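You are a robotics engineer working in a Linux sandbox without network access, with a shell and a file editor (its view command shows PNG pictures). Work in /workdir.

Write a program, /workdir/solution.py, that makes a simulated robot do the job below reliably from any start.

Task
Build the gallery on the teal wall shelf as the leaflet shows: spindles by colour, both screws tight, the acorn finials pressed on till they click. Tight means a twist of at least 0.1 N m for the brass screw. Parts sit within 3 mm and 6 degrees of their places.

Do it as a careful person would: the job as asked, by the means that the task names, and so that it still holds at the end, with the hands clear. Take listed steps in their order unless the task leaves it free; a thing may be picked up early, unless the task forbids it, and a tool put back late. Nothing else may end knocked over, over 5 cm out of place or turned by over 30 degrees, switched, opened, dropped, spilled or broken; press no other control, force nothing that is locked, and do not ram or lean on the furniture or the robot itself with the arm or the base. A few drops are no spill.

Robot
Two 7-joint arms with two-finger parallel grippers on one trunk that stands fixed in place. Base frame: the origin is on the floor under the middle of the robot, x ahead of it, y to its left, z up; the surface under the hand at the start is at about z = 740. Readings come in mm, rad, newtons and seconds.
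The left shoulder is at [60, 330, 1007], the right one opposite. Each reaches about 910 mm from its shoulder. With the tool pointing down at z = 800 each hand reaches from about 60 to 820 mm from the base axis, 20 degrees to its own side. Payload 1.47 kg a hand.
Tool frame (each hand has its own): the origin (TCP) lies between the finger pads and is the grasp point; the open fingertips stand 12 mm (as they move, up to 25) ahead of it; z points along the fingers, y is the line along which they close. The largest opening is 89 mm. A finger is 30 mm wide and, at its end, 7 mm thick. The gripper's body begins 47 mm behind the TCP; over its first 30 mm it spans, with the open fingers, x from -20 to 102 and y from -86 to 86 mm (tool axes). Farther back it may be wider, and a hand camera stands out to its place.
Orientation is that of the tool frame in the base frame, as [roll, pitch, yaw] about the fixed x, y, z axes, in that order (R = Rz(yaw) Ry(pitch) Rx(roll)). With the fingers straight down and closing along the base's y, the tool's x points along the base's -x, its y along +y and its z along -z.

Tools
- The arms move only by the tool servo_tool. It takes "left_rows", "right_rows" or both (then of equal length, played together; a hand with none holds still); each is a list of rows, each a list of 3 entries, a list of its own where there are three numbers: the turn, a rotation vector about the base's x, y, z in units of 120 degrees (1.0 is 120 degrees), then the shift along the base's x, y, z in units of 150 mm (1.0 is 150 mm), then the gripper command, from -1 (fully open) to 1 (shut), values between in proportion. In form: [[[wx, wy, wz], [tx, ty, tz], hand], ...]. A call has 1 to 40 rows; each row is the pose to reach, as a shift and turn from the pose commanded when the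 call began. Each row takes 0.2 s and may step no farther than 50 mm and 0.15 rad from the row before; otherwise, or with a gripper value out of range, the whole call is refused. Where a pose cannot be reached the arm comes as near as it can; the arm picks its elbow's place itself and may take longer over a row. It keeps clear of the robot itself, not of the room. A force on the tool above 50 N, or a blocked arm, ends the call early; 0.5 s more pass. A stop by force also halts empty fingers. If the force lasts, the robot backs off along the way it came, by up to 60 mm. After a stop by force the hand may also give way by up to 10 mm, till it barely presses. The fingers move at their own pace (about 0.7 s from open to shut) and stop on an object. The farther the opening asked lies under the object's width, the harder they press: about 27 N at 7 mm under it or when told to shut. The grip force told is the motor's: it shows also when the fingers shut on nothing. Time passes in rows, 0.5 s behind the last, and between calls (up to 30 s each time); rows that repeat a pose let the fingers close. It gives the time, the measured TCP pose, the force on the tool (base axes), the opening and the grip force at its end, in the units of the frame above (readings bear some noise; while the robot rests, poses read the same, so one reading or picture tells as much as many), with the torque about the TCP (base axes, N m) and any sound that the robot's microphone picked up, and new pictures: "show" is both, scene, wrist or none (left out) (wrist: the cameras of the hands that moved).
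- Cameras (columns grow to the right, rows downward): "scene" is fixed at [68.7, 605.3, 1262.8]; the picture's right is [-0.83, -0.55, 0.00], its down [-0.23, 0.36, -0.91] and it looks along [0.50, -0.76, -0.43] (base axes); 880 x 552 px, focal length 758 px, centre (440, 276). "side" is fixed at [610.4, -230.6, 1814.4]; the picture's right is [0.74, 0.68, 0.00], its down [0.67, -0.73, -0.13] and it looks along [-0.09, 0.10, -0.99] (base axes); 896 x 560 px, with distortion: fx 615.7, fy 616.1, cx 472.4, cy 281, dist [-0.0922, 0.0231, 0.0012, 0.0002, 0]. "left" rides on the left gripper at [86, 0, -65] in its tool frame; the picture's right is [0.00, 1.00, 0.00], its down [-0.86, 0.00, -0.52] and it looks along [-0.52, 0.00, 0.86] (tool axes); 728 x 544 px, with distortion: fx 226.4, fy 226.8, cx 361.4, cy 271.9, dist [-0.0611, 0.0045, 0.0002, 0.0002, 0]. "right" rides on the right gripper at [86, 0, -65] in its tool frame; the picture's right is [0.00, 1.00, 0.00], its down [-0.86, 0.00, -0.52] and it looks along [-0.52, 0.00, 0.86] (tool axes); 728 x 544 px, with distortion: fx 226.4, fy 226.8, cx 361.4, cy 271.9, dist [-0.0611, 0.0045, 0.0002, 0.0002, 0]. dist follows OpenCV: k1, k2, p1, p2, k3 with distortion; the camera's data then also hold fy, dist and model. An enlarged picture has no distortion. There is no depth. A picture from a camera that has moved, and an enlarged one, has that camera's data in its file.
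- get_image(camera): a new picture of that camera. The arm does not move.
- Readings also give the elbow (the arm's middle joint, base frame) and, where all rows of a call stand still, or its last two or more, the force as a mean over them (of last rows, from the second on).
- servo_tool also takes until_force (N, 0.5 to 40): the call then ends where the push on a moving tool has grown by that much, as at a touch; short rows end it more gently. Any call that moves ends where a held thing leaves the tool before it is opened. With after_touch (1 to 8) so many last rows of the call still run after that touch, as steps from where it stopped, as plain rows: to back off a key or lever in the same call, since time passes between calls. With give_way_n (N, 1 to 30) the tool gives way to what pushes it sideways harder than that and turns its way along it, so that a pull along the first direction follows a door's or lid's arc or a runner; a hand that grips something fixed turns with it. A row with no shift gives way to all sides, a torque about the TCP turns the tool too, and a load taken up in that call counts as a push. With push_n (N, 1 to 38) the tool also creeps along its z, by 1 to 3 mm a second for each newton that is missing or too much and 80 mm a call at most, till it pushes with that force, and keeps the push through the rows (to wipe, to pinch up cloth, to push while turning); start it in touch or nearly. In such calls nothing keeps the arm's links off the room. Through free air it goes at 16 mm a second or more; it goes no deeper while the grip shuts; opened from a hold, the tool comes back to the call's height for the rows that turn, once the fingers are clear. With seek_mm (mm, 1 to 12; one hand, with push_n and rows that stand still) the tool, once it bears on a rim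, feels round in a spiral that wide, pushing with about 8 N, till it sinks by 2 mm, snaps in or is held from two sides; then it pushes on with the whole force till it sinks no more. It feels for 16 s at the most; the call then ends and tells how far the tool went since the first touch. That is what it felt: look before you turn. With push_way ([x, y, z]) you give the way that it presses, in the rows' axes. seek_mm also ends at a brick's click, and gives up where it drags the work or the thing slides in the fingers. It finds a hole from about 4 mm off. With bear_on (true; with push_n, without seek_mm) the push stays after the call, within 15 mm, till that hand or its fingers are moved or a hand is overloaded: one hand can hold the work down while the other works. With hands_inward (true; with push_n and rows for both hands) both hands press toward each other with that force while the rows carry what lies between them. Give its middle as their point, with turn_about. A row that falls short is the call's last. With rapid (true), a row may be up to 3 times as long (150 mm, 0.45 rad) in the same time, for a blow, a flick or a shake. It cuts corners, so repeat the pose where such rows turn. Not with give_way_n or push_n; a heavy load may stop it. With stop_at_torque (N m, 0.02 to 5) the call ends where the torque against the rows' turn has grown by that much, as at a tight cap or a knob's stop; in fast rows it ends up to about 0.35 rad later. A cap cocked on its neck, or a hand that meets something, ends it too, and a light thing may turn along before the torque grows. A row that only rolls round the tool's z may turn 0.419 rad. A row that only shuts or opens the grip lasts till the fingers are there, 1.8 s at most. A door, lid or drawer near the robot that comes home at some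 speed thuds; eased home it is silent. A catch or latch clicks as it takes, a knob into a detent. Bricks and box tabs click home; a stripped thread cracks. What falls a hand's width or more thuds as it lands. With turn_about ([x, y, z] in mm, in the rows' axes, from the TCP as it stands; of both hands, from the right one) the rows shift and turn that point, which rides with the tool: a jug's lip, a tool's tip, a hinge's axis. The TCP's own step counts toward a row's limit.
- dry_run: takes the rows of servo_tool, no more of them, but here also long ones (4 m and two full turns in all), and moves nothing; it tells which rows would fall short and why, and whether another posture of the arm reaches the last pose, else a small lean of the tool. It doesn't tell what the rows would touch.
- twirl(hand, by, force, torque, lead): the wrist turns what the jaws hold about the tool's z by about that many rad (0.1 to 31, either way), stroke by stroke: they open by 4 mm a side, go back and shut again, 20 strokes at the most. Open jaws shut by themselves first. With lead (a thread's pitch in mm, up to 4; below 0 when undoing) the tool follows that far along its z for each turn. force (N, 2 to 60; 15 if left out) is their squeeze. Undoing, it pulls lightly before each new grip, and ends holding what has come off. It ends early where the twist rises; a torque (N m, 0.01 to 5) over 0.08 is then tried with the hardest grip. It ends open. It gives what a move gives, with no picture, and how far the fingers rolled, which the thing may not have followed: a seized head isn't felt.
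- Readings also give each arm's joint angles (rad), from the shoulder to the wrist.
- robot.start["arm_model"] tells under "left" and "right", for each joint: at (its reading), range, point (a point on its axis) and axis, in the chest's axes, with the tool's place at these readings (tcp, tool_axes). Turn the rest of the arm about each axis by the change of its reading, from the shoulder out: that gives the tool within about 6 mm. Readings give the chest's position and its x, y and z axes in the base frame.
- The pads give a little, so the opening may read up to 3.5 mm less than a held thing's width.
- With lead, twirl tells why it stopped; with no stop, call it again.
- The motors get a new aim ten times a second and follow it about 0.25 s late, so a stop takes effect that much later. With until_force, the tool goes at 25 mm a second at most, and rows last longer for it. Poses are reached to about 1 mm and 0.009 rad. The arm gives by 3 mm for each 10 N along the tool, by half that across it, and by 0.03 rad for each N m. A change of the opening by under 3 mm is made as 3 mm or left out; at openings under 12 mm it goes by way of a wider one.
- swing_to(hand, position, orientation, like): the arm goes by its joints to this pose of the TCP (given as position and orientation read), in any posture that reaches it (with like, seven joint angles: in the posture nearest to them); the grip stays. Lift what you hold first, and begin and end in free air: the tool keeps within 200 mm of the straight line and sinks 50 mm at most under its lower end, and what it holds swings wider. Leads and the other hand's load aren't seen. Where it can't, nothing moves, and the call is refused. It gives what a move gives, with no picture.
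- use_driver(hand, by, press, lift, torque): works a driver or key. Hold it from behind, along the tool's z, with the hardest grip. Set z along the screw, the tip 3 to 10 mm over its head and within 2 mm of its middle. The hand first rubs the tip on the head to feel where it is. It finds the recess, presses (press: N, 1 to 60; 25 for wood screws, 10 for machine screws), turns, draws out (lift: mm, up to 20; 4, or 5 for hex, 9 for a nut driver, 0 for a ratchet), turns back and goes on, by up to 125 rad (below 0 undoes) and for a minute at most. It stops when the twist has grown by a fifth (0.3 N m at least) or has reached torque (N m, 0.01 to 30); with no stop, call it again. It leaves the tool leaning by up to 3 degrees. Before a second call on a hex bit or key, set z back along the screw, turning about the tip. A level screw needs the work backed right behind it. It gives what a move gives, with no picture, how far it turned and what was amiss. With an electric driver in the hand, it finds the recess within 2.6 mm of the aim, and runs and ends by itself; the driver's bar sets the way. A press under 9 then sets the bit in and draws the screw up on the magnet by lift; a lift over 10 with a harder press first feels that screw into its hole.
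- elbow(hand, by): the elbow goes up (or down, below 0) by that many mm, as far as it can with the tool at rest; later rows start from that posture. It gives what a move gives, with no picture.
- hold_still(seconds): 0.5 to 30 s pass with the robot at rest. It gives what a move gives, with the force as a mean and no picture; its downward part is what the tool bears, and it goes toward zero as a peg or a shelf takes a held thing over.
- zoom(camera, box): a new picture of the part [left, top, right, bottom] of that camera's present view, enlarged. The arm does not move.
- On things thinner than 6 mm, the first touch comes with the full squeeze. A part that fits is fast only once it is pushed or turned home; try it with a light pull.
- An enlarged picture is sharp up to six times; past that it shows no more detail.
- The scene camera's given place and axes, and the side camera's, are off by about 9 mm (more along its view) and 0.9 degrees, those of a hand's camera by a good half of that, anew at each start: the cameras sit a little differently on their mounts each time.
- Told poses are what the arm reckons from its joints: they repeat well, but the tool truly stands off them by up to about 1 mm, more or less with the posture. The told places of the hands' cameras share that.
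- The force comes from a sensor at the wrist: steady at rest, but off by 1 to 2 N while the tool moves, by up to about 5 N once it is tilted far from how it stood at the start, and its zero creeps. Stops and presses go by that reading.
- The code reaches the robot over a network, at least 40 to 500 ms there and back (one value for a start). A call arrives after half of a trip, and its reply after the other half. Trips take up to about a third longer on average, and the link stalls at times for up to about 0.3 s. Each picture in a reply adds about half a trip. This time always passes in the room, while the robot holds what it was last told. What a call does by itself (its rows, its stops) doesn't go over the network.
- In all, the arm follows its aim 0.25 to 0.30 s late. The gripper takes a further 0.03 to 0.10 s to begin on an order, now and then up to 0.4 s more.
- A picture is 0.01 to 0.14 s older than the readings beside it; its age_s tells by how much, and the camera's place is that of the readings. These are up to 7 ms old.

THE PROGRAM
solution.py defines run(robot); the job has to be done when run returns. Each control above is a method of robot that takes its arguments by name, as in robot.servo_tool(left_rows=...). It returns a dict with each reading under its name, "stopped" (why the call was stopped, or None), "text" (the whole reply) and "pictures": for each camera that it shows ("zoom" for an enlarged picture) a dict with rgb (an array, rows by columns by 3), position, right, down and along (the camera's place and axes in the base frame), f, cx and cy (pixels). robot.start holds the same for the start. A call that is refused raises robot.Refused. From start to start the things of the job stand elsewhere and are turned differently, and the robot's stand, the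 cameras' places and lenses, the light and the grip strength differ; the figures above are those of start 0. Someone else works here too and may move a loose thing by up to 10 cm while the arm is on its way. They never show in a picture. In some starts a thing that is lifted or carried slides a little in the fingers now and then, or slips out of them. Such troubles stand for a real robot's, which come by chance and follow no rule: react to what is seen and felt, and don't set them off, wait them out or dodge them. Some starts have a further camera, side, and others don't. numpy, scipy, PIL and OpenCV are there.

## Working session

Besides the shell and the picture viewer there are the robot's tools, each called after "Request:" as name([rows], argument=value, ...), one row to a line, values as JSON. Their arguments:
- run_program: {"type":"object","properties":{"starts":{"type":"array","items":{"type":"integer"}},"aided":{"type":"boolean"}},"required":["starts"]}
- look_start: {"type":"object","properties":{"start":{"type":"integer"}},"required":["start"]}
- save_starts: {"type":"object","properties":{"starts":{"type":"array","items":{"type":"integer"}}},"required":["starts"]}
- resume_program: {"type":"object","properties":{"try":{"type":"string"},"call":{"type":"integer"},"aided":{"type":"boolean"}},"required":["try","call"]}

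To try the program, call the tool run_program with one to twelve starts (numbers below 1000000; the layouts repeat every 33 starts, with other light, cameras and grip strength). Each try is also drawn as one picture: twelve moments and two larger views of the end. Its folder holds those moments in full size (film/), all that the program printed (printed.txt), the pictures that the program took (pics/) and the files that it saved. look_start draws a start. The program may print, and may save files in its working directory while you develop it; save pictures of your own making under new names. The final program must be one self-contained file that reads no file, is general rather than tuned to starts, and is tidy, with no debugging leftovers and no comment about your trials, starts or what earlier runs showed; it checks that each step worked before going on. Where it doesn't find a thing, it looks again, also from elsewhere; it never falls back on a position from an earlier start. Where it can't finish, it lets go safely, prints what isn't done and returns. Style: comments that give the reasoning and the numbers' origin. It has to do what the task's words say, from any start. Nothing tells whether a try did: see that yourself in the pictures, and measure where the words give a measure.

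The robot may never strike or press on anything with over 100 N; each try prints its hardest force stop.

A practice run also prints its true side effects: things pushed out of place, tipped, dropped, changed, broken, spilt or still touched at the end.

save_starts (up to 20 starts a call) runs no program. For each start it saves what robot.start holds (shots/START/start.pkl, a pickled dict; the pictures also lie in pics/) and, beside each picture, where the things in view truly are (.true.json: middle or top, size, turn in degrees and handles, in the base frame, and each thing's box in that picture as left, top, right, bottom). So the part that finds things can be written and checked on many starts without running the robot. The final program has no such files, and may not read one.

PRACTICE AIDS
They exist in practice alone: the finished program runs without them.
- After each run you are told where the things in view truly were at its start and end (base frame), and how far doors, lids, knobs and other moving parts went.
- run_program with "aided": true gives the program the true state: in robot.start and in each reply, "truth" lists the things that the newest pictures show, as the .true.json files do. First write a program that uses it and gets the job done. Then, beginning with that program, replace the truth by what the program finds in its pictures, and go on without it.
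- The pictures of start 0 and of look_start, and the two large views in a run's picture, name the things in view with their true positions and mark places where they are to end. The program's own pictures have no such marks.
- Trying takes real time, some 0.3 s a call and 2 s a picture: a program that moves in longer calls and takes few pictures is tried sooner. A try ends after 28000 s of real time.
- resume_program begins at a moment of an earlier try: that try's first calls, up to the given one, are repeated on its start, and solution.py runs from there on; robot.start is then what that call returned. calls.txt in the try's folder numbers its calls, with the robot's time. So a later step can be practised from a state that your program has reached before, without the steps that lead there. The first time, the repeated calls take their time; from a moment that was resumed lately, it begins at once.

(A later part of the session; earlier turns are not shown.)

```bash
cd /workdir; cat src/h_job.py
```

```text
# ---------------------------------------------------------------------------------------------
# Looking, taking and putting
# ---------------------------------------------------------------------------------------------

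ALONG_X = np.array([-20, 0, 20, 160, 180, 200]) * DEG  # hand yaws that lay the picture's long side along the board
# The pushes in N that end a descent. The arm's lag adds some 10 N, and the fingers hold 20 N by friction.
PUSH = {POST: 10, FERRULE: 6, SPINDLE: 10, RAIL: 10, SCREW: 8, FINIAL: 22}
SEATED = 1.5  # a part that stops short by more than this stands on the rim; the lowest rim is 3 mm high


def tool_for(seat_pose, shape, held, tool):
    """The pose nearest to `tool` that has the held part at the seat."""
    part = tool @ held
    axis = np.cross(part[:3, 2], seat_pose[:3, 2])
    part = turned(part, unit(axis) * angle_between(part[:3, 2], seat_pose[:3, 2]), part[:3, 3])
    if shape.profile is None:
        period = 2 * np.pi / len(HOLDS[shape][0].faces)
        twist = azimuth((inverse(part) @ seat_pose)[:, 0])
        part = part @ frame(rz((twist + period / 2) % period - period / 2))
    return frame(part[:3, :3], seat_pose[:3, 3]) @ inverse(held)


def furthest_move(shape, a, b):
    """How far the part's outline lies apart at two poses; a turned part may spin."""
    points = shape.points * ((1, 1, 1) if shape.profile is None else (0, 0, 1))
    return float(np.linalg.norm(apply(a, points) - apply(b, points), axis=1).max())


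def measure_held(view, shape, held, slides):
    """The held part's pose in the tool frame; `slides` are the ways, in that frame, that it may have slid."""
    tool, found = view.tool, []
    for slide in [np.zeros(3)] + [way * (1, 0, 1) * far for way in slides for far in (2, 4, 6, 8, 10)]:
        pose = fit(shape, tool @ shifted(held, slide), [view], (0.7, 0.4, 0.7, 0.01, 0.03, 0.01), axes=tool[:3, :3])
        found.append((agreement(shape, pose, [view])[0] - 0.06 * slide.any(), pose))
    _, pose = max(found, key=lambda option: option[0])
    log('held', np.array([f[0] for f in found]), apply(inverse(tool) @ pose, shape.middle) - apply(held, shape.middle), turn_between(held, inverse(tool) @ pose) / DEG)
    return inverse(tool) @ pose


def feel_in(arm, goal, force, tries=10):
    """Lowers the tool to the goal; where its load lands on the rim, it tries again a little to the side.

    The fits are closer than the arm's repeatability of some 0.4 mm. Gives how far short it ended.
    """
    for k in range(tries):
        aside = shifted(goal, 0.3 * np.sqrt(k) * rz(2.4 * k) @ EX)  # a sunflower pattern covers the spot evenly
        if k:
            arm.line(shifted(aside, (arm.pose[2, 3] - goal[2, 3] + 1.5) * UP))
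        arm.line(shifted(aside, -(2 + 0.4 * force) * UP), 2, until_force=force)
        short = arm.pose[2, 3] - goal[2, 3]
        log('peck', k, arm.pose[:3, 3] - goal[:3, 3], arm.value('wrist_force'))
        if short < SEATED:
            break
    return short


class Bench:
    """The two arms and what they know of the place."""

    def __init__(self, robot):
        self.left, self.right = self.arms = [Arm(robot, "left"), Arm(robot, "right")]
        self.world, self.steps = None, []
        self.focus = np.array([560, -80, 770.0])  # the place last worked at

    # ----- looking

    def survey(self, arm, solids):
        """Four pictures from above that cover this arm's half of the board and the table around it."""
        views = []
        for x, y in ((-110, 70), (90, 70), (90, 340), (-110, 340)):
            centre = apply(self.world.shelf, (x, arm.side * y, -SHELF_HEIGHT))
            arm.look_from_above(centre, 340, solids, yaws=ALONG_X)
            views.append(arm.look_at(centre, 175))
        arm.park(solids)
        return views

    def get_ready(self):
        ground = unknown_ground()
        self.left.park(ground)
        self.right.look_from_above(np.array([520, -80, 770.0]), 370, ground, yaws=ALONG_X)
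        shelf = find_shelf(self.right.look_at(np.array([560, -80, 770.0]), 420))
        self.world = world = World(calibrate(self.right, shelf))
        views = self.survey(self.right, ground)
        self.left.mount.offset = world.shelf[:3, 3] - calibrate(self.left, world.shelf)[:3, 3]
        views += self.survey(self.left, ground)
        world.find_board(views)
        world.find_long(RAILS, views, world.shelf[:3, 3], 400)
        world.find_long(DRIVERS, views, world.shelf[:3, 3], 400)
        world.find_long(LEAFLETS, views, apply(world.shelf, (330, 0, 0)), 200)
        world.find_small(views)
        self.steps = leaflet_steps(world.shelf)

    def make_way_for(self, arm):
        (self.left if arm is self.right else self.right).park(self.world.solids())

    def arm_for(self, point):
        arm = min(self.arms, key=lambda arm: np.linalg.norm(arm.shoulder - point))
        self.make_way_for(arm)
        return arm

    def look_about(self, place, height):
        """Takes in what lies about that place."""
        arm = self.arm_for(place)
        arm.look_from_above(place, height, self.world.solids())
        view = arm.look_at(place, 0.55 * height)
        self.world.observe([view])
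        return view

    def search(self, kind, wanted, near, height):
        """Looks the table over patch by patch, the nearest first, until so many of that kind are known."""
        world, views = self.world, []
        patches = [apply(world.shelf, (x, y, -SHELF_HEIGHT)) for x in (-160, 0, 170) for y in range(-450, 451, 180)]
        for patch in [near] + sorted(patches, key=lambda patch: np.linalg.norm(patch - near)):
            with contextlib.suppress(Trouble):
                views.append(self.look_about(patch, height))
                if kind in LONG_KINDS:
                    world.find_long(kind, views, world.shelf[:3, 3], 400)
            log('search', kind.name, patch, len(world.loose(kind)))
            if len(world.loose(kind)) >= wanted:
                return

    def inspect(self, errand):
        """Looks at the errand's part from above, where it may have been moved; gives it and a close picture."""
        arm, world, place = errand.arm, self.world, errand.thing.middle
        arm.look_from_above(place, 210, world.solids(), near=errand.q_pick)
        world.observe([arm.look_at(place, NUDGE)])
        thing = min(world.loose(errand.thing.kind), key=lambda t: np.linalg.norm(t.middle - place), default=None)
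        if thing is None or np.linalg.norm(thing.middle - place) > 30:
            raise Trouble(f"the {errand.thing.kind.name} is not where it was")
        thing.set_aside = errand.thing.set_aside
        view = arm.look_at(thing.middle, thing.shape.radius + 10)
        world.judge(thing, [view])
        log('inspect', thing.kind.name, thing.middle, thing.pose[:3, 2], np.array(thing.debug), 'moved', thing.middle - place)
        return thing, view

    def measure_seat(self, view, seat, hiding=Solids()):
        """The seat's pose as this picture shows it, from the shelf and from what the part will touch there."""
        built = [(t.shape, t.pose) for t in self.world.things if t.seat not in (None, seat)]
        points = apply(seat.pose, seat.kind.shape.points)
        built.append((SHELF, self.world.shelf))
        touched = [shape.solids.moved(pose).distance(points).min() < 2 for shape, pose in built]
        others = sum((shape.solids.moved(pose) for (shape, pose), it in zip(built, touched) if not it), hiding)
        group, error = Group(list(itertools.compress(built, touched))), np.eye(4)
        for reach in (3.5, 1.5):
            error = fit(group, error, [view], (1.5, 1.5, 0.3, 0.002, 0.002, 0.004), reach, others=others, pivot=seat.rim)
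        log('seat', np.array(agreement(group, error, [view], others)), apply(error, seat.rim) - seat.rim, turn_between(np.eye(4), error) * 1e3)
        return error @ seat.pose

    # ----- taking a part

    def approach(self, arm, thing, seats, from_above):
        """Brings the open fingers over the part and measures it from there; gives the errand to go by."""
        world = self.world
        for _ in range(3):
            errand = plan([arm], thing, seats, world)
            if errand is None:
                raise Trouble(f"no grip on the {thing.kind.name} has room")
            log('plan', arm.name, type(errand.hold).__name__, '%.1f' % errand.cost, errand.pick[:3, 3], yt(errand.pick), errand.opening, '->', errand.seat.pose[:3, 3], yt(errand.place))
            above = shifted(errand.pick, (thing.top + 15 - fingertip_height(errand.pick, errand.opening)) * UP)
            arm.set_grip(errand.opening)
            arm.go_over(above, errand.q_pick, world.solids())
            view, before = arm.look_at(thing.middle, thing.shape.radius + 10), thing.pose
            others = world.solids(thing).near(thing.middle, 150)
            thing.pose = fit(thing.shape, before, [from_above, view], (2, 2, 0.7, 0.05, 0.05, 0.1), others=others)
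            share = agreement(thing.shape, thing.pose, [view], others, 0.6)[0]
            log('approach', thing.middle, thing.pose[:3, 2], share, furthest_move(thing.shape, before, thing.pose))
            if share < 0.5:
                raise Trouble(f"the {thing.kind.name} is not under the fingers")
            if furthest_move(thing.shape, before, thing.pose) < 2:
                break
        errand.pick = shifted(errand.pick, (thing.middle - apply(before, thing.shape.middle)) * (1, 1, 0))
        return errand

    def pick(self, errand):
        """Shuts the fingers on the part and notes how it lies in them."""
        arm, thing, above = errand.arm, errand.thing, errand.arm.aimed
        if arm.line(errand.pick, 8, until_force=4):
            if arm.pose[2, 3] - errand.pick[2, 3] > 2.5:
                arm.move(above)
                raise Trouble(f"the fingers met something at the {thing.kind.name}")
            arm.rise(0.7)
        arm.set_grip(0)
        if abs(arm.opening - errand.hold.width) > 3:
            arm.set_grip(errand.opening)
            arm.move(above)
            raise Trouble(f"the fingers did not get the {thing.kind.name}")
        held = inverse(arm.pose) @ thing.pose
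        if (errand.place @ held)[:3, 2] @ errand.seat.pose[:3, 2] < 0:  # a ferrule goes in either end up
            held = held @ frame(ry(np.pi), FERRULE_HEIGHT * UP)
        log('picked', held[:3, 3], held[:3, 2], arm.value('wrist_force'))
        errand.pick, errand.held = arm.pose, errand.hold.squared(thing.shape, held)
        arm.load = apply(errand.held, thing.shape.points)
        self.world.things.remove(thing)

    @contextlib.contextmanager
    def holding(self, things, seats, shunned=()):
        """Takes up the handiest of the things; if it is still in the hand afterwards, it goes back where it was.

        Places in `shunned` have given trouble, so what lies there comes last.
        """
        def seats_for(thing):
            return [seat for seat in seats if seat.kind is thing.kind]

        def cost(errand):
            setbacks = sum(np.linalg.norm(errand.thing.middle - place) < 15 for place in shunned)
            return errand.cost - 3 * errand.thing.set_aside + 4 * setbacks

        errand = min(filter(None, (plan(self.arms, t, seats_for(t), self.world) for t in things)), key=cost, default=None)
        if errand is None:
            raise Trouble("no part can be gripped")
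        self.focus = errand.thing.middle
        self.make_way_for(errand.arm)
        thing, view = self.inspect(errand)
        errand = self.approach(errand.arm, thing, seats_for(thing), view)
        self.pick(errand)
        try:
            errand.arm.rise(40, 10)
            yield errand
        finally:
            if errand.held is not None:
                self.put_back(errand)

    # ----- putting it down

    def let_go(self, errand, pose):
        arm, thing = errand.arm, errand.thing
        arm.load, errand.held, thing.pose = np.zeros((0, 3)), None, pose
        self.world.things.append(thing)
        arm.set_grip(errand.hold.width + 2 * SLACK)
        arm.rise(thing.top + 15 - fingertip_height(arm.pose, arm.opening))

    def put_back(self, errand):
        """Takes the part back to where it came from or, if it has slipped out, looks where it fell."""
        arm = errand.arm
        with contextlib.suppress(Trouble):
            arm.rise(30)
        if len(arm.load):
            with contextlib.suppress(Trouble):
                arm.go_over(shifted(errand.pick, 40 * UP), errand.q_pick, self.world.solids())
        if len(arm.load):
            arm.move(shifted(errand.pick, (SPINDLE_PIN + 3) * UP), 6)
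            feel_in(arm, errand.pick, 3, tries=6 if errand.thing.shape is SPINDLE else 1)  # the rack has holes too
            return self.let_go(errand, arm.pose @ errand.held)
        self.focus = np.r_[arm.pose[:2, 3], self.world.board_top]
        arm.set_grip(FULL_OPENING / 2)
        self.look_about(self.focus, 260)

    def set_aside(self, errand):
        arm = errand.arm
        arm.go_over(shifted(errand.place, 25 * UP), errand.q_place, self.world.solids())
        arm.line(shifted(errand.place, -1 * UP), 5, until_force=3)
        errand.thing.set_aside = True
        self.let_go(errand, arm.pose @ errand.held)

    def line_up(self, errand, seen=None):
        """Measures part and seat in one picture, twice, closing in. Gives the tool's goal and the seat's pose."""
        arm, seat, shape = errand.arm, errand.seat, errand.thing.shape
        slides = [-errand.pick[2, :3]] + [-arm.pose[2, :3]] * (angle_between(errand.pick[2, :3], arm.pose[2, :3]) > 0.3)
        for gap in (4, 2):
            view = arm.look(np.vstack([apply(arm.pose @ errand.held, shape.points), seat.rim + circle(45, 8)]))
            log('settled', arm.pose[:3, 3] - arm.aimed[:3, 3], turn_between(arm.aimed, arm.pose) * 1e3)
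            errand.held = measure_held(view, shape, errand.held, slides)
            if shape is not RAIL or seen is None:  # once the rail is over its seat, it hides it
                seen = self.measure_seat(view, seat, shape.solids.grown(0.5).moved(view.tool @ errand.held))
            goal = tool_for(seen, shape, errand.held, arm.aimed)
            arm.move(shifted(goal, (seat.entry + gap) * UP), 6)
        return goal, seen

    def insert(self, errand):
        arm, seat, shape, seen = errand.arm, errand.seat, errand.thing.shape, None
        goal = tool_for(seat.pose, shape, errand.held, errand.place)
        in_front = 40 * self.world.shelf[:3, 0] * (shape is RAIL)
        arm.go_over(shifted(goal, (seat.entry + 20) * UP - in_front), errand.q_place, self.world.solids())
        for _ in range(3):
            goal, seen = self.line_up(errand, seen)
            goal, seen = experiment(self, errand, goal, seen)
            short = feel_in(arm, goal, PUSH[shape])
            log('INSERTED', seat.kind.name, (arm.pose @ errand.held)[:3, 3] - seen[:3, 3], arm.value('wrist_force'), arm.reply.get('heard'))
            if short < SEATED:
                break
            arm.rise(seat.entry + 6 - short)
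        else:
            raise Trouble(f"the {seat.kind.name} does not go in")
        clicked = bool(arm.reply.get("heard"))
        seat.thing, errand.thing.seat = errand.thing, seat
        self.let_go(errand, seat.pose)
        if shape is FINIAL and not clicked:
            log('NO CLICK')
        self.is_seated(seat, arm.look(np.vstack([errand.thing.core, seat.rim + circle(35, 8)])))

    def is_seated(self, seat, view):
        """Whether the picture shows the seat's part in its place."""
        shape, others = seat.kind.shape, self.world.solids(seat.thing).near(seat.rim, 200)
        seen = self.measure_seat(view, seat, seat.thing.solids.grown(0.5))
        others = others.moved(seen @ inverse(seat.pose))
        pose = fit(shape, seen, [view], (0.7, 0.7, 1, 0.03, 0.03, 0.03), others=others)
        share, length = agreement(shape, pose, [view], others)
        log('SEATED?', seat.kind.name, '%.2f %.0f' % (share, length), apply(pose, shape.middle) - apply(seen, shape.middle), turn_between(seen, pose) / DEG)
        return share > 0.6 and furthest_move(shape, seen, pose) < 2.5
```

```bash
cd /workdir; cat src/i_screws.py src/j_run.py; cat dev/hooks.py dev/main.py dev/x_res.py dev/x_cp.py build.py; cat dev/lg.sh
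```

```text
# ---------------------------------------------------------------------------------------------
# The screws: run down by the fingers, tightened with the screwdriver
# ---------------------------------------------------------------------------------------------
# On the 11 mm head the fingers slip at 0.1 to 0.13 N m, too near the twist asked for. The driver
# cannot be gripped from behind as it lies, nor reached so over the far screws. It is held across
# its handle instead and swung like a spanner, for the last part of a turn.

HEAD = SCREW_LENGTH - SHANK
FINGER_TWIST = 0.07  # N m; a screw that runs free takes under 0.04
DRIVER_TWIST = 0.25  # N m; with the hand level the reading is up to 0.1 off, so this is 0.15 at the least
LAST_TURN = 20 * DEG  # the twist grows by 0.0027 N m a degree, so this adds 0.05 N m to what the fingers gave
BLADES = -14 * DEG  # the driver rests on one of its handle's flats, with the blades at this angle to the vertical


def over_screw(arm, head):
    """The fingers pointing down at the head, tilted only as far as reach demands, the last joint mid-range."""
    for tilt in np.arange(0, 8.1, 0.5) * DEG:
        axes = tool_axes(azimuth(head - arm.shoulder), tilt)
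        q, _ = arm.posture(frame(axes, head - (finger_tip(19) + 8) * axes[:, 2]))
        if q is not None and q[3] > STRETCHED + 0.15:
            q = np.r_[q[:6], 0]
            return arm.forward(q)[0] @ frame(origin=8 * UP), q
    raise Trouble("a screw is out of reach")


def run_down(bench, seat):
    """Twirls a screw down with the fingertips until they slip on its head."""
    arm, solids = bench.arm_for(seat.rim), bench.world.solids()
    pose, q = over_screw(arm, seat.rim)
    arm.set_grip(23)
    arm.travel(*arm.raised(pose, q, pose[2, 3] + 20), solids)
    # The head has to be on the tool's axis, and the pads begin 1.3 mm above the fingertips, which must
    # therefore skim the rail. A picture gives the one, a touch the other.
    view = arm.look_at(seat.rim, 35)
    pose = shifted(pose, bench.measure_seat(view, Seat(FINIALS, frame(origin=seat.rim), HEAD))[:3, 3] - seat.rim)
    arm.move(shifted(pose, 5 * UP))
    if not arm.line(shifted(pose, -5 * UP), 2, until_force=2.5) or arm.pose[2, 3] > pose[2, 3] + 3:
        raise Trouble("the fingertips did not find the rail")
    log('touch', arm.pose[:3, 3] - pose[:3, 3], yt(pose))
    pose[2, 3] = arm.pose[2, 3]

    def roll(to, height, **options):
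        start, end = inverse(pose) @ arm.aimed, shifted(pose, height * UP)
        count = int(abs(to - azimuth(start[:, 0])) / 0.35) + 2
        places = np.linspace(arm.aimed[:3, 3], end[:3, 3], count)
        angles = np.linspace(azimuth(start[:, 0]), to, count)
        return arm.servo([frame(pose[:3, :3] @ rz(a), place) for a, place in zip(angles, places)][1:], **options)

    def stroke(half, heights, **options):
        """One stroke of the fingers; tells whether the twist ended it."""
        arm.line(frame(pose[:3, :3] @ rz(azimuth((inverse(pose) @ arm.aimed)[:, 0])), pose[:3, 3] + heights[0] * UP))
        roll(-half, heights[0])
        arm.set_grip(0)
        gripped = abs(arm.opening - HOLDS[SCREW][0].width) < 2
        stopped = gripped and roll(half, heights[1], **options) and "torque" in arm.reply["stopped"]
        log('stroke', gripped, stopped, arm.opening, yaws_of(arm, seat))
        arm.set_grip(23)
        return stopped

    # Six turns of the 1 mm thread make nine strokes, in each of which the head sinks by 0.64 mm.
    down = any(stroke(2.0, (0.9, 0.3), stop_at_torque=FINGER_TWIST) and stroke(0.6, (0.3, 0.2), stop_at_torque=FINGER_TWIST)
               for _ in range(16))
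    if down:
        stroke(1.2, (0.2, 0.1))  # a stop by torque springs back, so the last stroke has none
        seat.pose[2, 3] = seat.rim[2] - SHANK
    arm.rise(25)
    if not down:
        raise Trouble("a screw does not run down")


def find_cross(view, seat, others):
    """The middle of the top of a screw's head, and the azimuth of its cross."""
    guesses = [shifted(seat.pose, way) for way in np.vstack([np.zeros(3), circle(1.5, 6), circle(3, 10)])]
    poses = [fit(SCREW, guess, [view], (1, 1, 0.1, 0.005, 0.005, 0.01), 1.2, others=others, pivot=seat.rim) for guess in guesses]
    share, pose = max(((agreement(SCREW, pose, [view], others, 0.25)[0], pose) for pose in poses), key=lambda f: f[0])
    log('head', share, pose[:3, 3] - seat.pose[:3, 3])
    if share < 0.6:
        raise Trouble("a screw's head is not down on the rail")
    top = apply(pose, SCREW_LENGTH * UP)
    # The four slots notch the head's flat top out to a radius of 3.5 mm; the driver may hide one of them.
    slots, face = (np.mean([sample(view.lab, view.project(top + circle(r, 96))[None])[0] for r in radii], 0)
                   for radii in ((3.1, 3.35), (4.0, 4.2)))
    quarters = np.sort(np.linalg.norm(slots - face, axis=1).reshape(4, -1), 0)[:3].mean(0)
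    return top, np.angle(quarters @ np.exp(2j * np.pi * np.arange(24) / 24)) / 4


def measure_driver(view, held):
    """The driver's pose in the tool frame. It pivots and slides between the pads."""
    tool, grip, found = view.tool, apply(held, np.mean(HOLDS[DRIVER][0].zone) * UP), []
    for pivot, slide in itertools.product((0, -1, 1, -2, 2, -3.5, 3.5, -5, 5), (0, -5, 5)):
        guess = tool @ shifted(turned(held, pivot * DEG * EY, grip), slide * held[:3, 2])
        pose = fit(DRIVER, guess, [view], (1.5, 0.5, 1, 0.005, 0.015, 0.015), axes=tool[:3, :3], pivot=apply(tool, grip))
        found.append((agreement(DRIVER, pose, [view])[0] - 0.005 * (abs(pivot) + abs(slide)), pose))
    share, pose = max(found, key=lambda option: option[0])
    log('driver', '%.2f' % share, (inverse(tool) @ pose)[:3, 3], (inverse(tool) @ pose)[:3, 2])
    if share < 0.5:
        raise Trouble("the screwdriver is not as it was in the hand")
    return inverse(tool) @ pose


def plan_swing(arm, held, top, flank, solids):
    """The easiest swing that takes the blades through azimuth `flank`, give or take quarter turns.

    Gives the driver's azimuth at its start, its size, and the arm's posture to start from.
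    """
    options = []
    for quarter, (before, beyond, price) in itertools.product(range(4), ((20, 42, 0), (16, 32, 1), (12, 22, 2.5))):
        angles = flank + quarter * np.pi / 2 + np.linspace(before, -beyond, 7) * DEG
        poses = [frame(rz(angle), top) @ inverse(held) for angle in angles]
        postures = {3: arm.posture(poses[3], arm.joints, pull=0.03)[0]}
        for i, j in ((3, 2), (2, 1), (1, 0), (3, 4), (4, 5), (5, 6)):
            postures[j] = None if postures[i] is None else arm.follow(poses[i], poses[j], postures[i])
        if all(q is not None and q[3] > STRETCHED + 0.2 and arm.link_room(q, solids) > 0 for q in postures.values()):
            path = np.array([postures[i] for i in range(7)])
            cost = price + arm.strain(path).max() + 0.3 * np.linalg.norm(np.diff(path, axis=0), axis=1).sum()
            options.append((cost, angles[0], angles[0] - angles[-1], path[0]))
    if not options:
        raise Trouble("the arm has no room to swing the screwdriver")
    log('swings', [(round(o[0], 1), round(o[1] / DEG), round(o[2] / DEG)) for o in options], min(options, key=lambda option: option[0])[3])
    return min(options, key=lambda option: option[0])[1:]


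def tighten(bench, errand, seat):
    """Turns a finger-tight screw on with the driver, which the errand's hand holds."""
    arm, solids = errand.arm, bench.world.solids()
    rail = next(thing for thing in bench.world.things if thing.kind is RAILS)
    hover = 20.0  # from this far over the head the tip no longer hides the cross

    def with_tip_at(point, angle):
        return frame(rz(angle), point) @ inverse(errand.held)

    def look():
        view = arm.look(np.vstack([apply(arm.pose @ errand.held, [(0, 0, 0), (0, 0, 118)]), seat.rim + circle(25, 8)]))
        errand.held = measure_driver(view, errand.held)
        return find_cross(view, seat, rail.solids + DRIVER.solids.moved(view.tool @ errand.held))

    def swing(by, lift=0.0, **options):
        start, count = arm.aimed, int(abs(by) / 0.05) + 1
        tip = (start @ errand.held)[:3, 3]
        return arm.servo([shifted(turned(start, by * share * UP, tip), lift * share * UP)
                          for share in np.arange(1, count + 1) / count], **options)

    def go_to_start(top, flank):
        angle, size, q = plan_swing(arm, errand.held, top, flank, solids)
        arm.go_over(with_tip_at(top + hover * UP, angle), q, solids)
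        return angle, size

    top = seat.rim + HEAD * UP
    options = [with_tip_at(top + hover * UP, angle) for angle in np.arange(24) * 15 * DEG]
    pose = min(options, key=lambda pose: arm.posture(pose, arm.joints)[1])
    arm.go_over(pose, arm.posture(pose, arm.joints)[0], solids)
    top, cross = look()
    gained, blades = 0.0, BLADES
    for _ in range(5):
        angle, size = go_to_start(top, cross + blades)
        top, _ = look()
        arm.move(with_tip_at(top + 5 * UP, angle), 6)
        arm.line(with_tip_at(top - 9 * UP, angle), 2, until_force=4)
        log('tip at', (arm.pose @ errand.held)[:3, 3] - top)
        stopped = swing(-size, push_n=8, push_way=[0, 0, -1], stop_at_torque=DRIVER_TWIST)
        log('swung', arm.reply['stopped'], (arm.pose @ errand.held)[:3, 3] - top, arm.value('ft_torque'), arm.value('wrist_force'))
        # The posts stand loose in the shelf, and a tip that still bears on the slots would lift the gallery.
        swing(8 * DEG)
        log('unloaded', arm.value('ft_torque'), arm.value('wrist_force'))
        swing(-3 * DEG, lift=5.0)
        log('lifted', arm.value('ft_torque'), arm.value('wrist_force'), yaws_of(arm, seat))
        arm.rise(hover - 3, 6)
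        top, now = look()
        turn_on = (cross - now + 15 * DEG) % (np.pi / 2) - 15 * DEG
        cross, gained = now, gained + turn_on
        log('TURNED', turn_on / DEG, gained / DEG, stopped, yaws_of(arm, seat))
        if gained > (LAST_TURN / 2 if stopped else LAST_TURN):
            seat.tight = True
            return
        if turn_on < 6 * DEG:  # the handle may have rolled on to its next flat
            blades += 30 * DEG
    raise Trouble("the screwdriver does not turn a screw")


# ---------------------------------------------------------------------------------------------
# The job
# ---------------------------------------------------------------------------------------------

PATIENCE = 8  # setbacks in one step before the job is given up


def persist(bench, still_to_do, do):
    """Calls `do` with what is still to do until nothing is. After a setback the world is looked at anew."""
    setbacks = []
    while still_to_do():
        checkpoint(bench)
        try:
            do(still_to_do(), setbacks)
        except Trouble as trouble:
            log('TROUBLE', trouble)
            print(f"Setback: {trouble}")
            setbacks.append(bench.focus)
            if len(setbacks) >= PATIENCE:
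                raise
            for arm in bench.arms:
                arm.aim = arm.told_pose


def fetch(bench, seats, setbacks):
    """Brings one part to one of these seats, or a step nearer to it."""
    world, kinds = bench.world, list(dict.fromkeys(seat.kind for seat in seats))
    if not any(world.loose(kind) for kind in kinds):
        bench.search(kinds[0], 1, bench.focus, 220 + 40 * (len(setbacks) % 3))
    with bench.holding([thing for kind in kinds for thing in world.loose(kind)], seats, setbacks) as errand:
        if errand.seat.entry:
            bench.insert(errand)
        else:
            bench.set_aside(errand)


def use_driver(bench, seats, setbacks):
    if not bench.world.loose(DRIVERS):
        bench.search(DRIVERS, 1, bench.focus, 300)
    tips = [Seat(DRIVERS, frame(origin=seat.rim + UP), HEAD) for seat in seats]
    with bench.holding(bench.world.loose(DRIVERS), tips[:1]) as errand:
        for seat in seats:
            tighten(bench, errand, seat)


def is_down(seat):
    return seat.pose[2, 3] < seat.rim[2] - SHANK + 0.5


def build(bench):
    for step in bench.steps:
        persist(bench, lambda: [seat for seat in step if seat.thing is None], functools.partial(fetch, bench))
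        if step[0].kind is SCREWS:
            persist(bench, lambda: [seat for seat in step if not is_down(seat)], lambda seats, _: run_down(bench, seats[0]))
            persist(bench, lambda: [seat for seat in step if not seat.tight], functools.partial(use_driver, bench))
    checkpoint(bench)
import pickle as _pk, time as _time
_LOG=open('log.txt','w',buffering=1);_N=[0];_CALLS=[0];_ROBOT=[None];_T=[0.];_TRUTH=[None]
np.set_printoptions(precision=2,suppress=True,linewidth=200)
def log(*a): print(f'[{_CALLS[0]:3d} {_T[0]:6.1f}]',*a,file=_LOG)
_vi=View.__init__
def _view_init(self,picture,arm):
    _vi(self,picture,arm);self.n=_N[0];_N[0]+=1
    pic={k:v for k,v in picture.items() if k!='rgb'}
    _pk.dump(dict(jpg=cv2.imencode('.webp',picture['rgb'],[cv2.IMWRITE_WEBP_QUALITY,101])[1],pic=pic,name=arm.name,tool=arm.told_pose,opening=arm.opening,correction=arm.mount.correction,offset=arm.mount.offset,gains=arm.mount.gains,camera=arm.camera,truth=arm.reading.get('truth'),call=_CALLS[0]),open(f'v{self.n:03d}.pkl','wb'))
    log('view',self.n,arm.name,'f',round(self.f))
View.__init__=_view_init
_call=Arm.call
def _logged_call(self,control,**a):
    _CALLS[0]+=1;c0=_time.process_time()
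    try: r=_call(self,control,**a)
    except Trouble as e:
        log('  REFUSED',control,e);raise
    _T[0]=self.reading['t'];_TRUTH[0]=r.get('truth',_TRUTH[0])
    if control not in('zoom','hold_still'):
        R=self.told_pose
        rows=a.get(self.name+'_rows')
        extra=[l for l in r['text'].split('\n') if not l.startswith(('t:','left_','right_','chest','left joints','right joints','stopped'))]
        if len(extra)>4: extra=extra[-4:]
        log('  ',self.name[0],control,len(rows) if rows else '',{k:v for k,v in a.items() if k not in('hand','position','orientation','like','left_rows','right_rows')} or '','p',self.pose[:3,3].round(1),'yaw %.0f tilt %.0f'%(azimuth(np.cross(R[:3,1],-UP))/DEG,np.arctan2(R[2,0],-R[2,2])/DEG),'w',self.opening,self.value('grasp_force'),'F',self.value('wrist_force'),'T',self.value('ft_torque'),'q',self.joints,(r['stopped'] or '')[:90],extra or '')
    return r
Arm.call=_logged_call
def yt(p): return 'yaw %.0f tilt %.0f'%(azimuth(np.cross(p[:3,1],-UP))/DEG,np.arctan2(p[2,0],-p[2,2])/DEG)
def checkpoint(job):
    w=job.world;seats=[s for st in job.steps for s in st]
    d=dict(shelf=w.shelf,board=w.board,things=[(t.kind.name,t.pose,t.merit,t.set_aside,seats.index(t.seat) if t.seat else None) for t in w.things],
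      arms=[(a.mount.correction,a.mount.offset,a.mount.gains,a.aim,a.grip,a.lens,a.camera,a.shoulder) for a in job.arms],calls=_CALLS[0],n=_N[0],extra=[(s.tight,s.pose) for s in seats])
    _pk.dump(d,open(f'cp{_CALLS[0]:04d}.pkl','wb'));log('CHECKPOINT',_CALLS[0],sum(s.thing is not None for s in seats),'cpu %.0f'%_time.process_time())
def restore(robot,f):
    d=_pk.load(open(f,'rb'));job=Bench.__new__(Bench);job.arms=[];job.focus=d['shelf'][:3,3]
    for name,v in zip(('left','right'),d['arms']):
        a=Arm.__new__(Arm);a.robot,a.name,a.side=robot,name,1 if name=='left' else -1
        a.mount=Mount(v[2]);a.mount.correction,a.mount.offset=v[:2];a.aim,a.grip,a.lens,a.camera,a.shoulder=v[3:];a.load=np.zeros((0,3));a.reading={};job.arms.append(a)
    job.left,job.right=job.arms;job.world=w=World(d['shelf']);w.board=d['board'];job.steps=leaflet_steps(w.shelf);seats=[s for st in job.steps for s in st]
    K={k.name:k for k in SMALL_KINDS+LONG_KINDS}
    for n,p,m,sa,si in d['things']:
        t=Thing(K[n],p);t.merit,t.set_aside=m,sa;w.things.append(t)
        if si is not None: t.seat=seats[si];t.seat.thing=t
    for s,x in zip(seats,d['extra']):
        if isinstance(x,tuple): s.tight,s.pose=x
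        if s.thing: s.thing.pose=s.pose
    _CALLS[0]=d['calls'];_N[0]=d['n']
    for a in job.arms: a.call('hold_still',seconds=0.5)
    return job
def log_thing(t,length,colour): t.debug=t.share,length,colour

def yaws_of(arm,seat):
    if _TRUTH[0] is None: return ''
    arm.look_at(seat.rim,20)
    return [(t['name'][:2],int(t['centre'][2]),int(t['yaw'])) for t in _TRUTH[0] if ('screw' in t['name'] or 'post' in t['name']) and abs(t['centre'][1]-seat.rim[1])<20 and abs(t['centre'][0]-seat.rim[0])<20]
def experiment(bench,errand,goal,seen): return goal,seen
EXPERIMENT={}
def run(robot):
    job=Job(robot)
    if int(abs(robot.start['left_position'][0])*10)%2: EXPERIMENT.update({SPINDLE:dict(give_way_n=3),POST:dict(give_way_n=3)})
    log('EXP',len(EXPERIMENT))
    try:
        job.get_ready();job.build()
    except Trouble as t:
        log('FAILED',t);print('FAILED',t)
def run(robot):
    job=restore(robot,RESUME)
    try: build(job)
    except Trouble as t:
        log('FAILED',t);print('FAILED',t)
RESUME='/workdir/runs/012_start14/cp0559.pkl'
import sys,glob,re
src=''.join(open(f).read() for f in sorted(glob.glob('/workdir/src/*.py')))
open('/workdir/lib.py','w').write(src+"\ndef log(*a): pass\ndef checkpoint(*a): pass\ndef log_thing(t,length,colour): t.debug=t.share,length,colour\n")
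if '--final' in sys.argv: src=re.sub(r'(?m)^ *(log|log_thing|checkpoint)\(.*\n','',src)
else:
    for f in sys.argv[1:]: src+='\n\n'+open(f).read()
compile(src,'solution.py','exec')
open('/workdir/solution.py','w').write(src)
#!/bin/bash
# lg.sh RUN FROMCALL [TOCALL] [all]
awk -v a=${2:-0} -v b=${3:-99999} '{s=substr($0,2);n=s+0; if(substr($0,1,1)=="["&&n>=a&&n<=b)print}' /workdir/runs/$1/log.txt | sed 's/ q \[[^]]*\]//; s/np.float64//g; s/  */ /g; s/\[ /[/g; s/\(\.[0-9][0-9]\)[0-9][0-9]*/\1/g; s/stopped in row \([0-9]*\) ([a-z]* hand): /STOP\1 /; s/the force on the tool changed by.*/force/; s/servo_tool/sv/; s/^\[\([0-9]*\) [0-9.]*\]/\1/' | if [ -z "$4" ]; then grep -v -E " sv [0-9]+ p.*\] *$|swing_to.*\] *$| view [0-9]"; else cat; fi | cut -c1-${W:-220}
```

Request:
resume_program(try="012_start14", call=559, aided=true)

```text
start 14: the program ran to its end; ended at 1576 s after 497 calls; force stops 0; side effects: none; picture: runs/019_start14/film.png
truly, at the start (base frame, mm): china ferrule middle [434.0, -418.0, 756.0], turned 138.0 degrees; blue spindle middle [515.0, 217.0, 796.0], turned -90.0 degrees; china ferrule middle [514.0, -389.0, 756.0], turned -10.0 degrees; orange spindle middle [585.0, 247.0, 796.0], turned -90.0 degrees; china ferrule middle [430.0, -150.0, 756.0], turned -123.0 degrees; yellow spindle middle [515.0, 272.0, 796.0], turned -90.0 degrees; china ferrule middle [462.0, -516.0, 747.0], turned 132.0 degrees; orange spindle middle [515.0, 162.0, 796.0], turned -90.0 degrees; china ferrule middle [421.0, -281.0, 756.0], turned 65.0 degrees; blue spindle middle [585.0, 192.0, 796.0], turned -90.0 degrees; oak gallery rail middle [491.0, -37.0, 757.0], turned 95.0 degrees; square post middle [619.0, 310.0, 791.0], turned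 140.0 degrees; square post middle [765.0, -125.0, 782.0], turned 156.0 degrees; brass screw middle [546.0, -313.0, 753.0], turned -118.0 degrees; acorn finial middle [543.0, -449.0, 759.0], turned -173.0 degrees; brass screw middle [651.0, -385.0, 753.0], turned 18.0 degrees
truly, at the end (base frame, mm): china ferrule middle [609.0, 9.0, 773.0], turned -150.0 degrees; blue spindle middle [609.0, -167.0, 800.0], turned -41.0 degrees; china ferrule middle [609.0, -166.0, 773.0], turned 7.0 degrees; orange spindle middle [609.0, -35.0, 800.0], turned -134.0 degrees; china ferrule middle [608.0, -122.0, 773.0], turned -69.0 degrees; yellow spindle middle [609.0, -79.0, 800.0], turned -105.0 degrees; china ferrule middle [608.0, -35.0, 773.0], turned -34.0 degrees; orange spindle middle [609.0, -123.0, 800.0], turned -107.0 degrees; china ferrule middle [609.0, -79.0, 773.0], turned 170.0 degrees; blue spindle middle [608.0, 9.0, 800.0], turned -165.0 degrees; oak gallery rail middle [609.0, -79.0, 847.0], turned 90.0 degrees; square post middle [608.0, 56.0, 796.0], turned 176.0 degrees; square post middle [608.0, -214.0, 796.0], turned 177.0 degrees; brass screw middle [608.0, -214.0, 845.0], turned -124.0 degrees; acorn finial middle [609.0, -214.0, 870.0], turned 166.0 degrees; brass screw middle [608.0, 56.0, 845.0], turned 123.0 degrees
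Setback: the screwdriver is not under the fingers
Setback: the right hand did not arrive: out of reach
Setback: the arm has no room to swing the screwdriver
Setback: the arm has no room to swing the screwdriver
Setback: the arm has no room to swing the screwdriver
```

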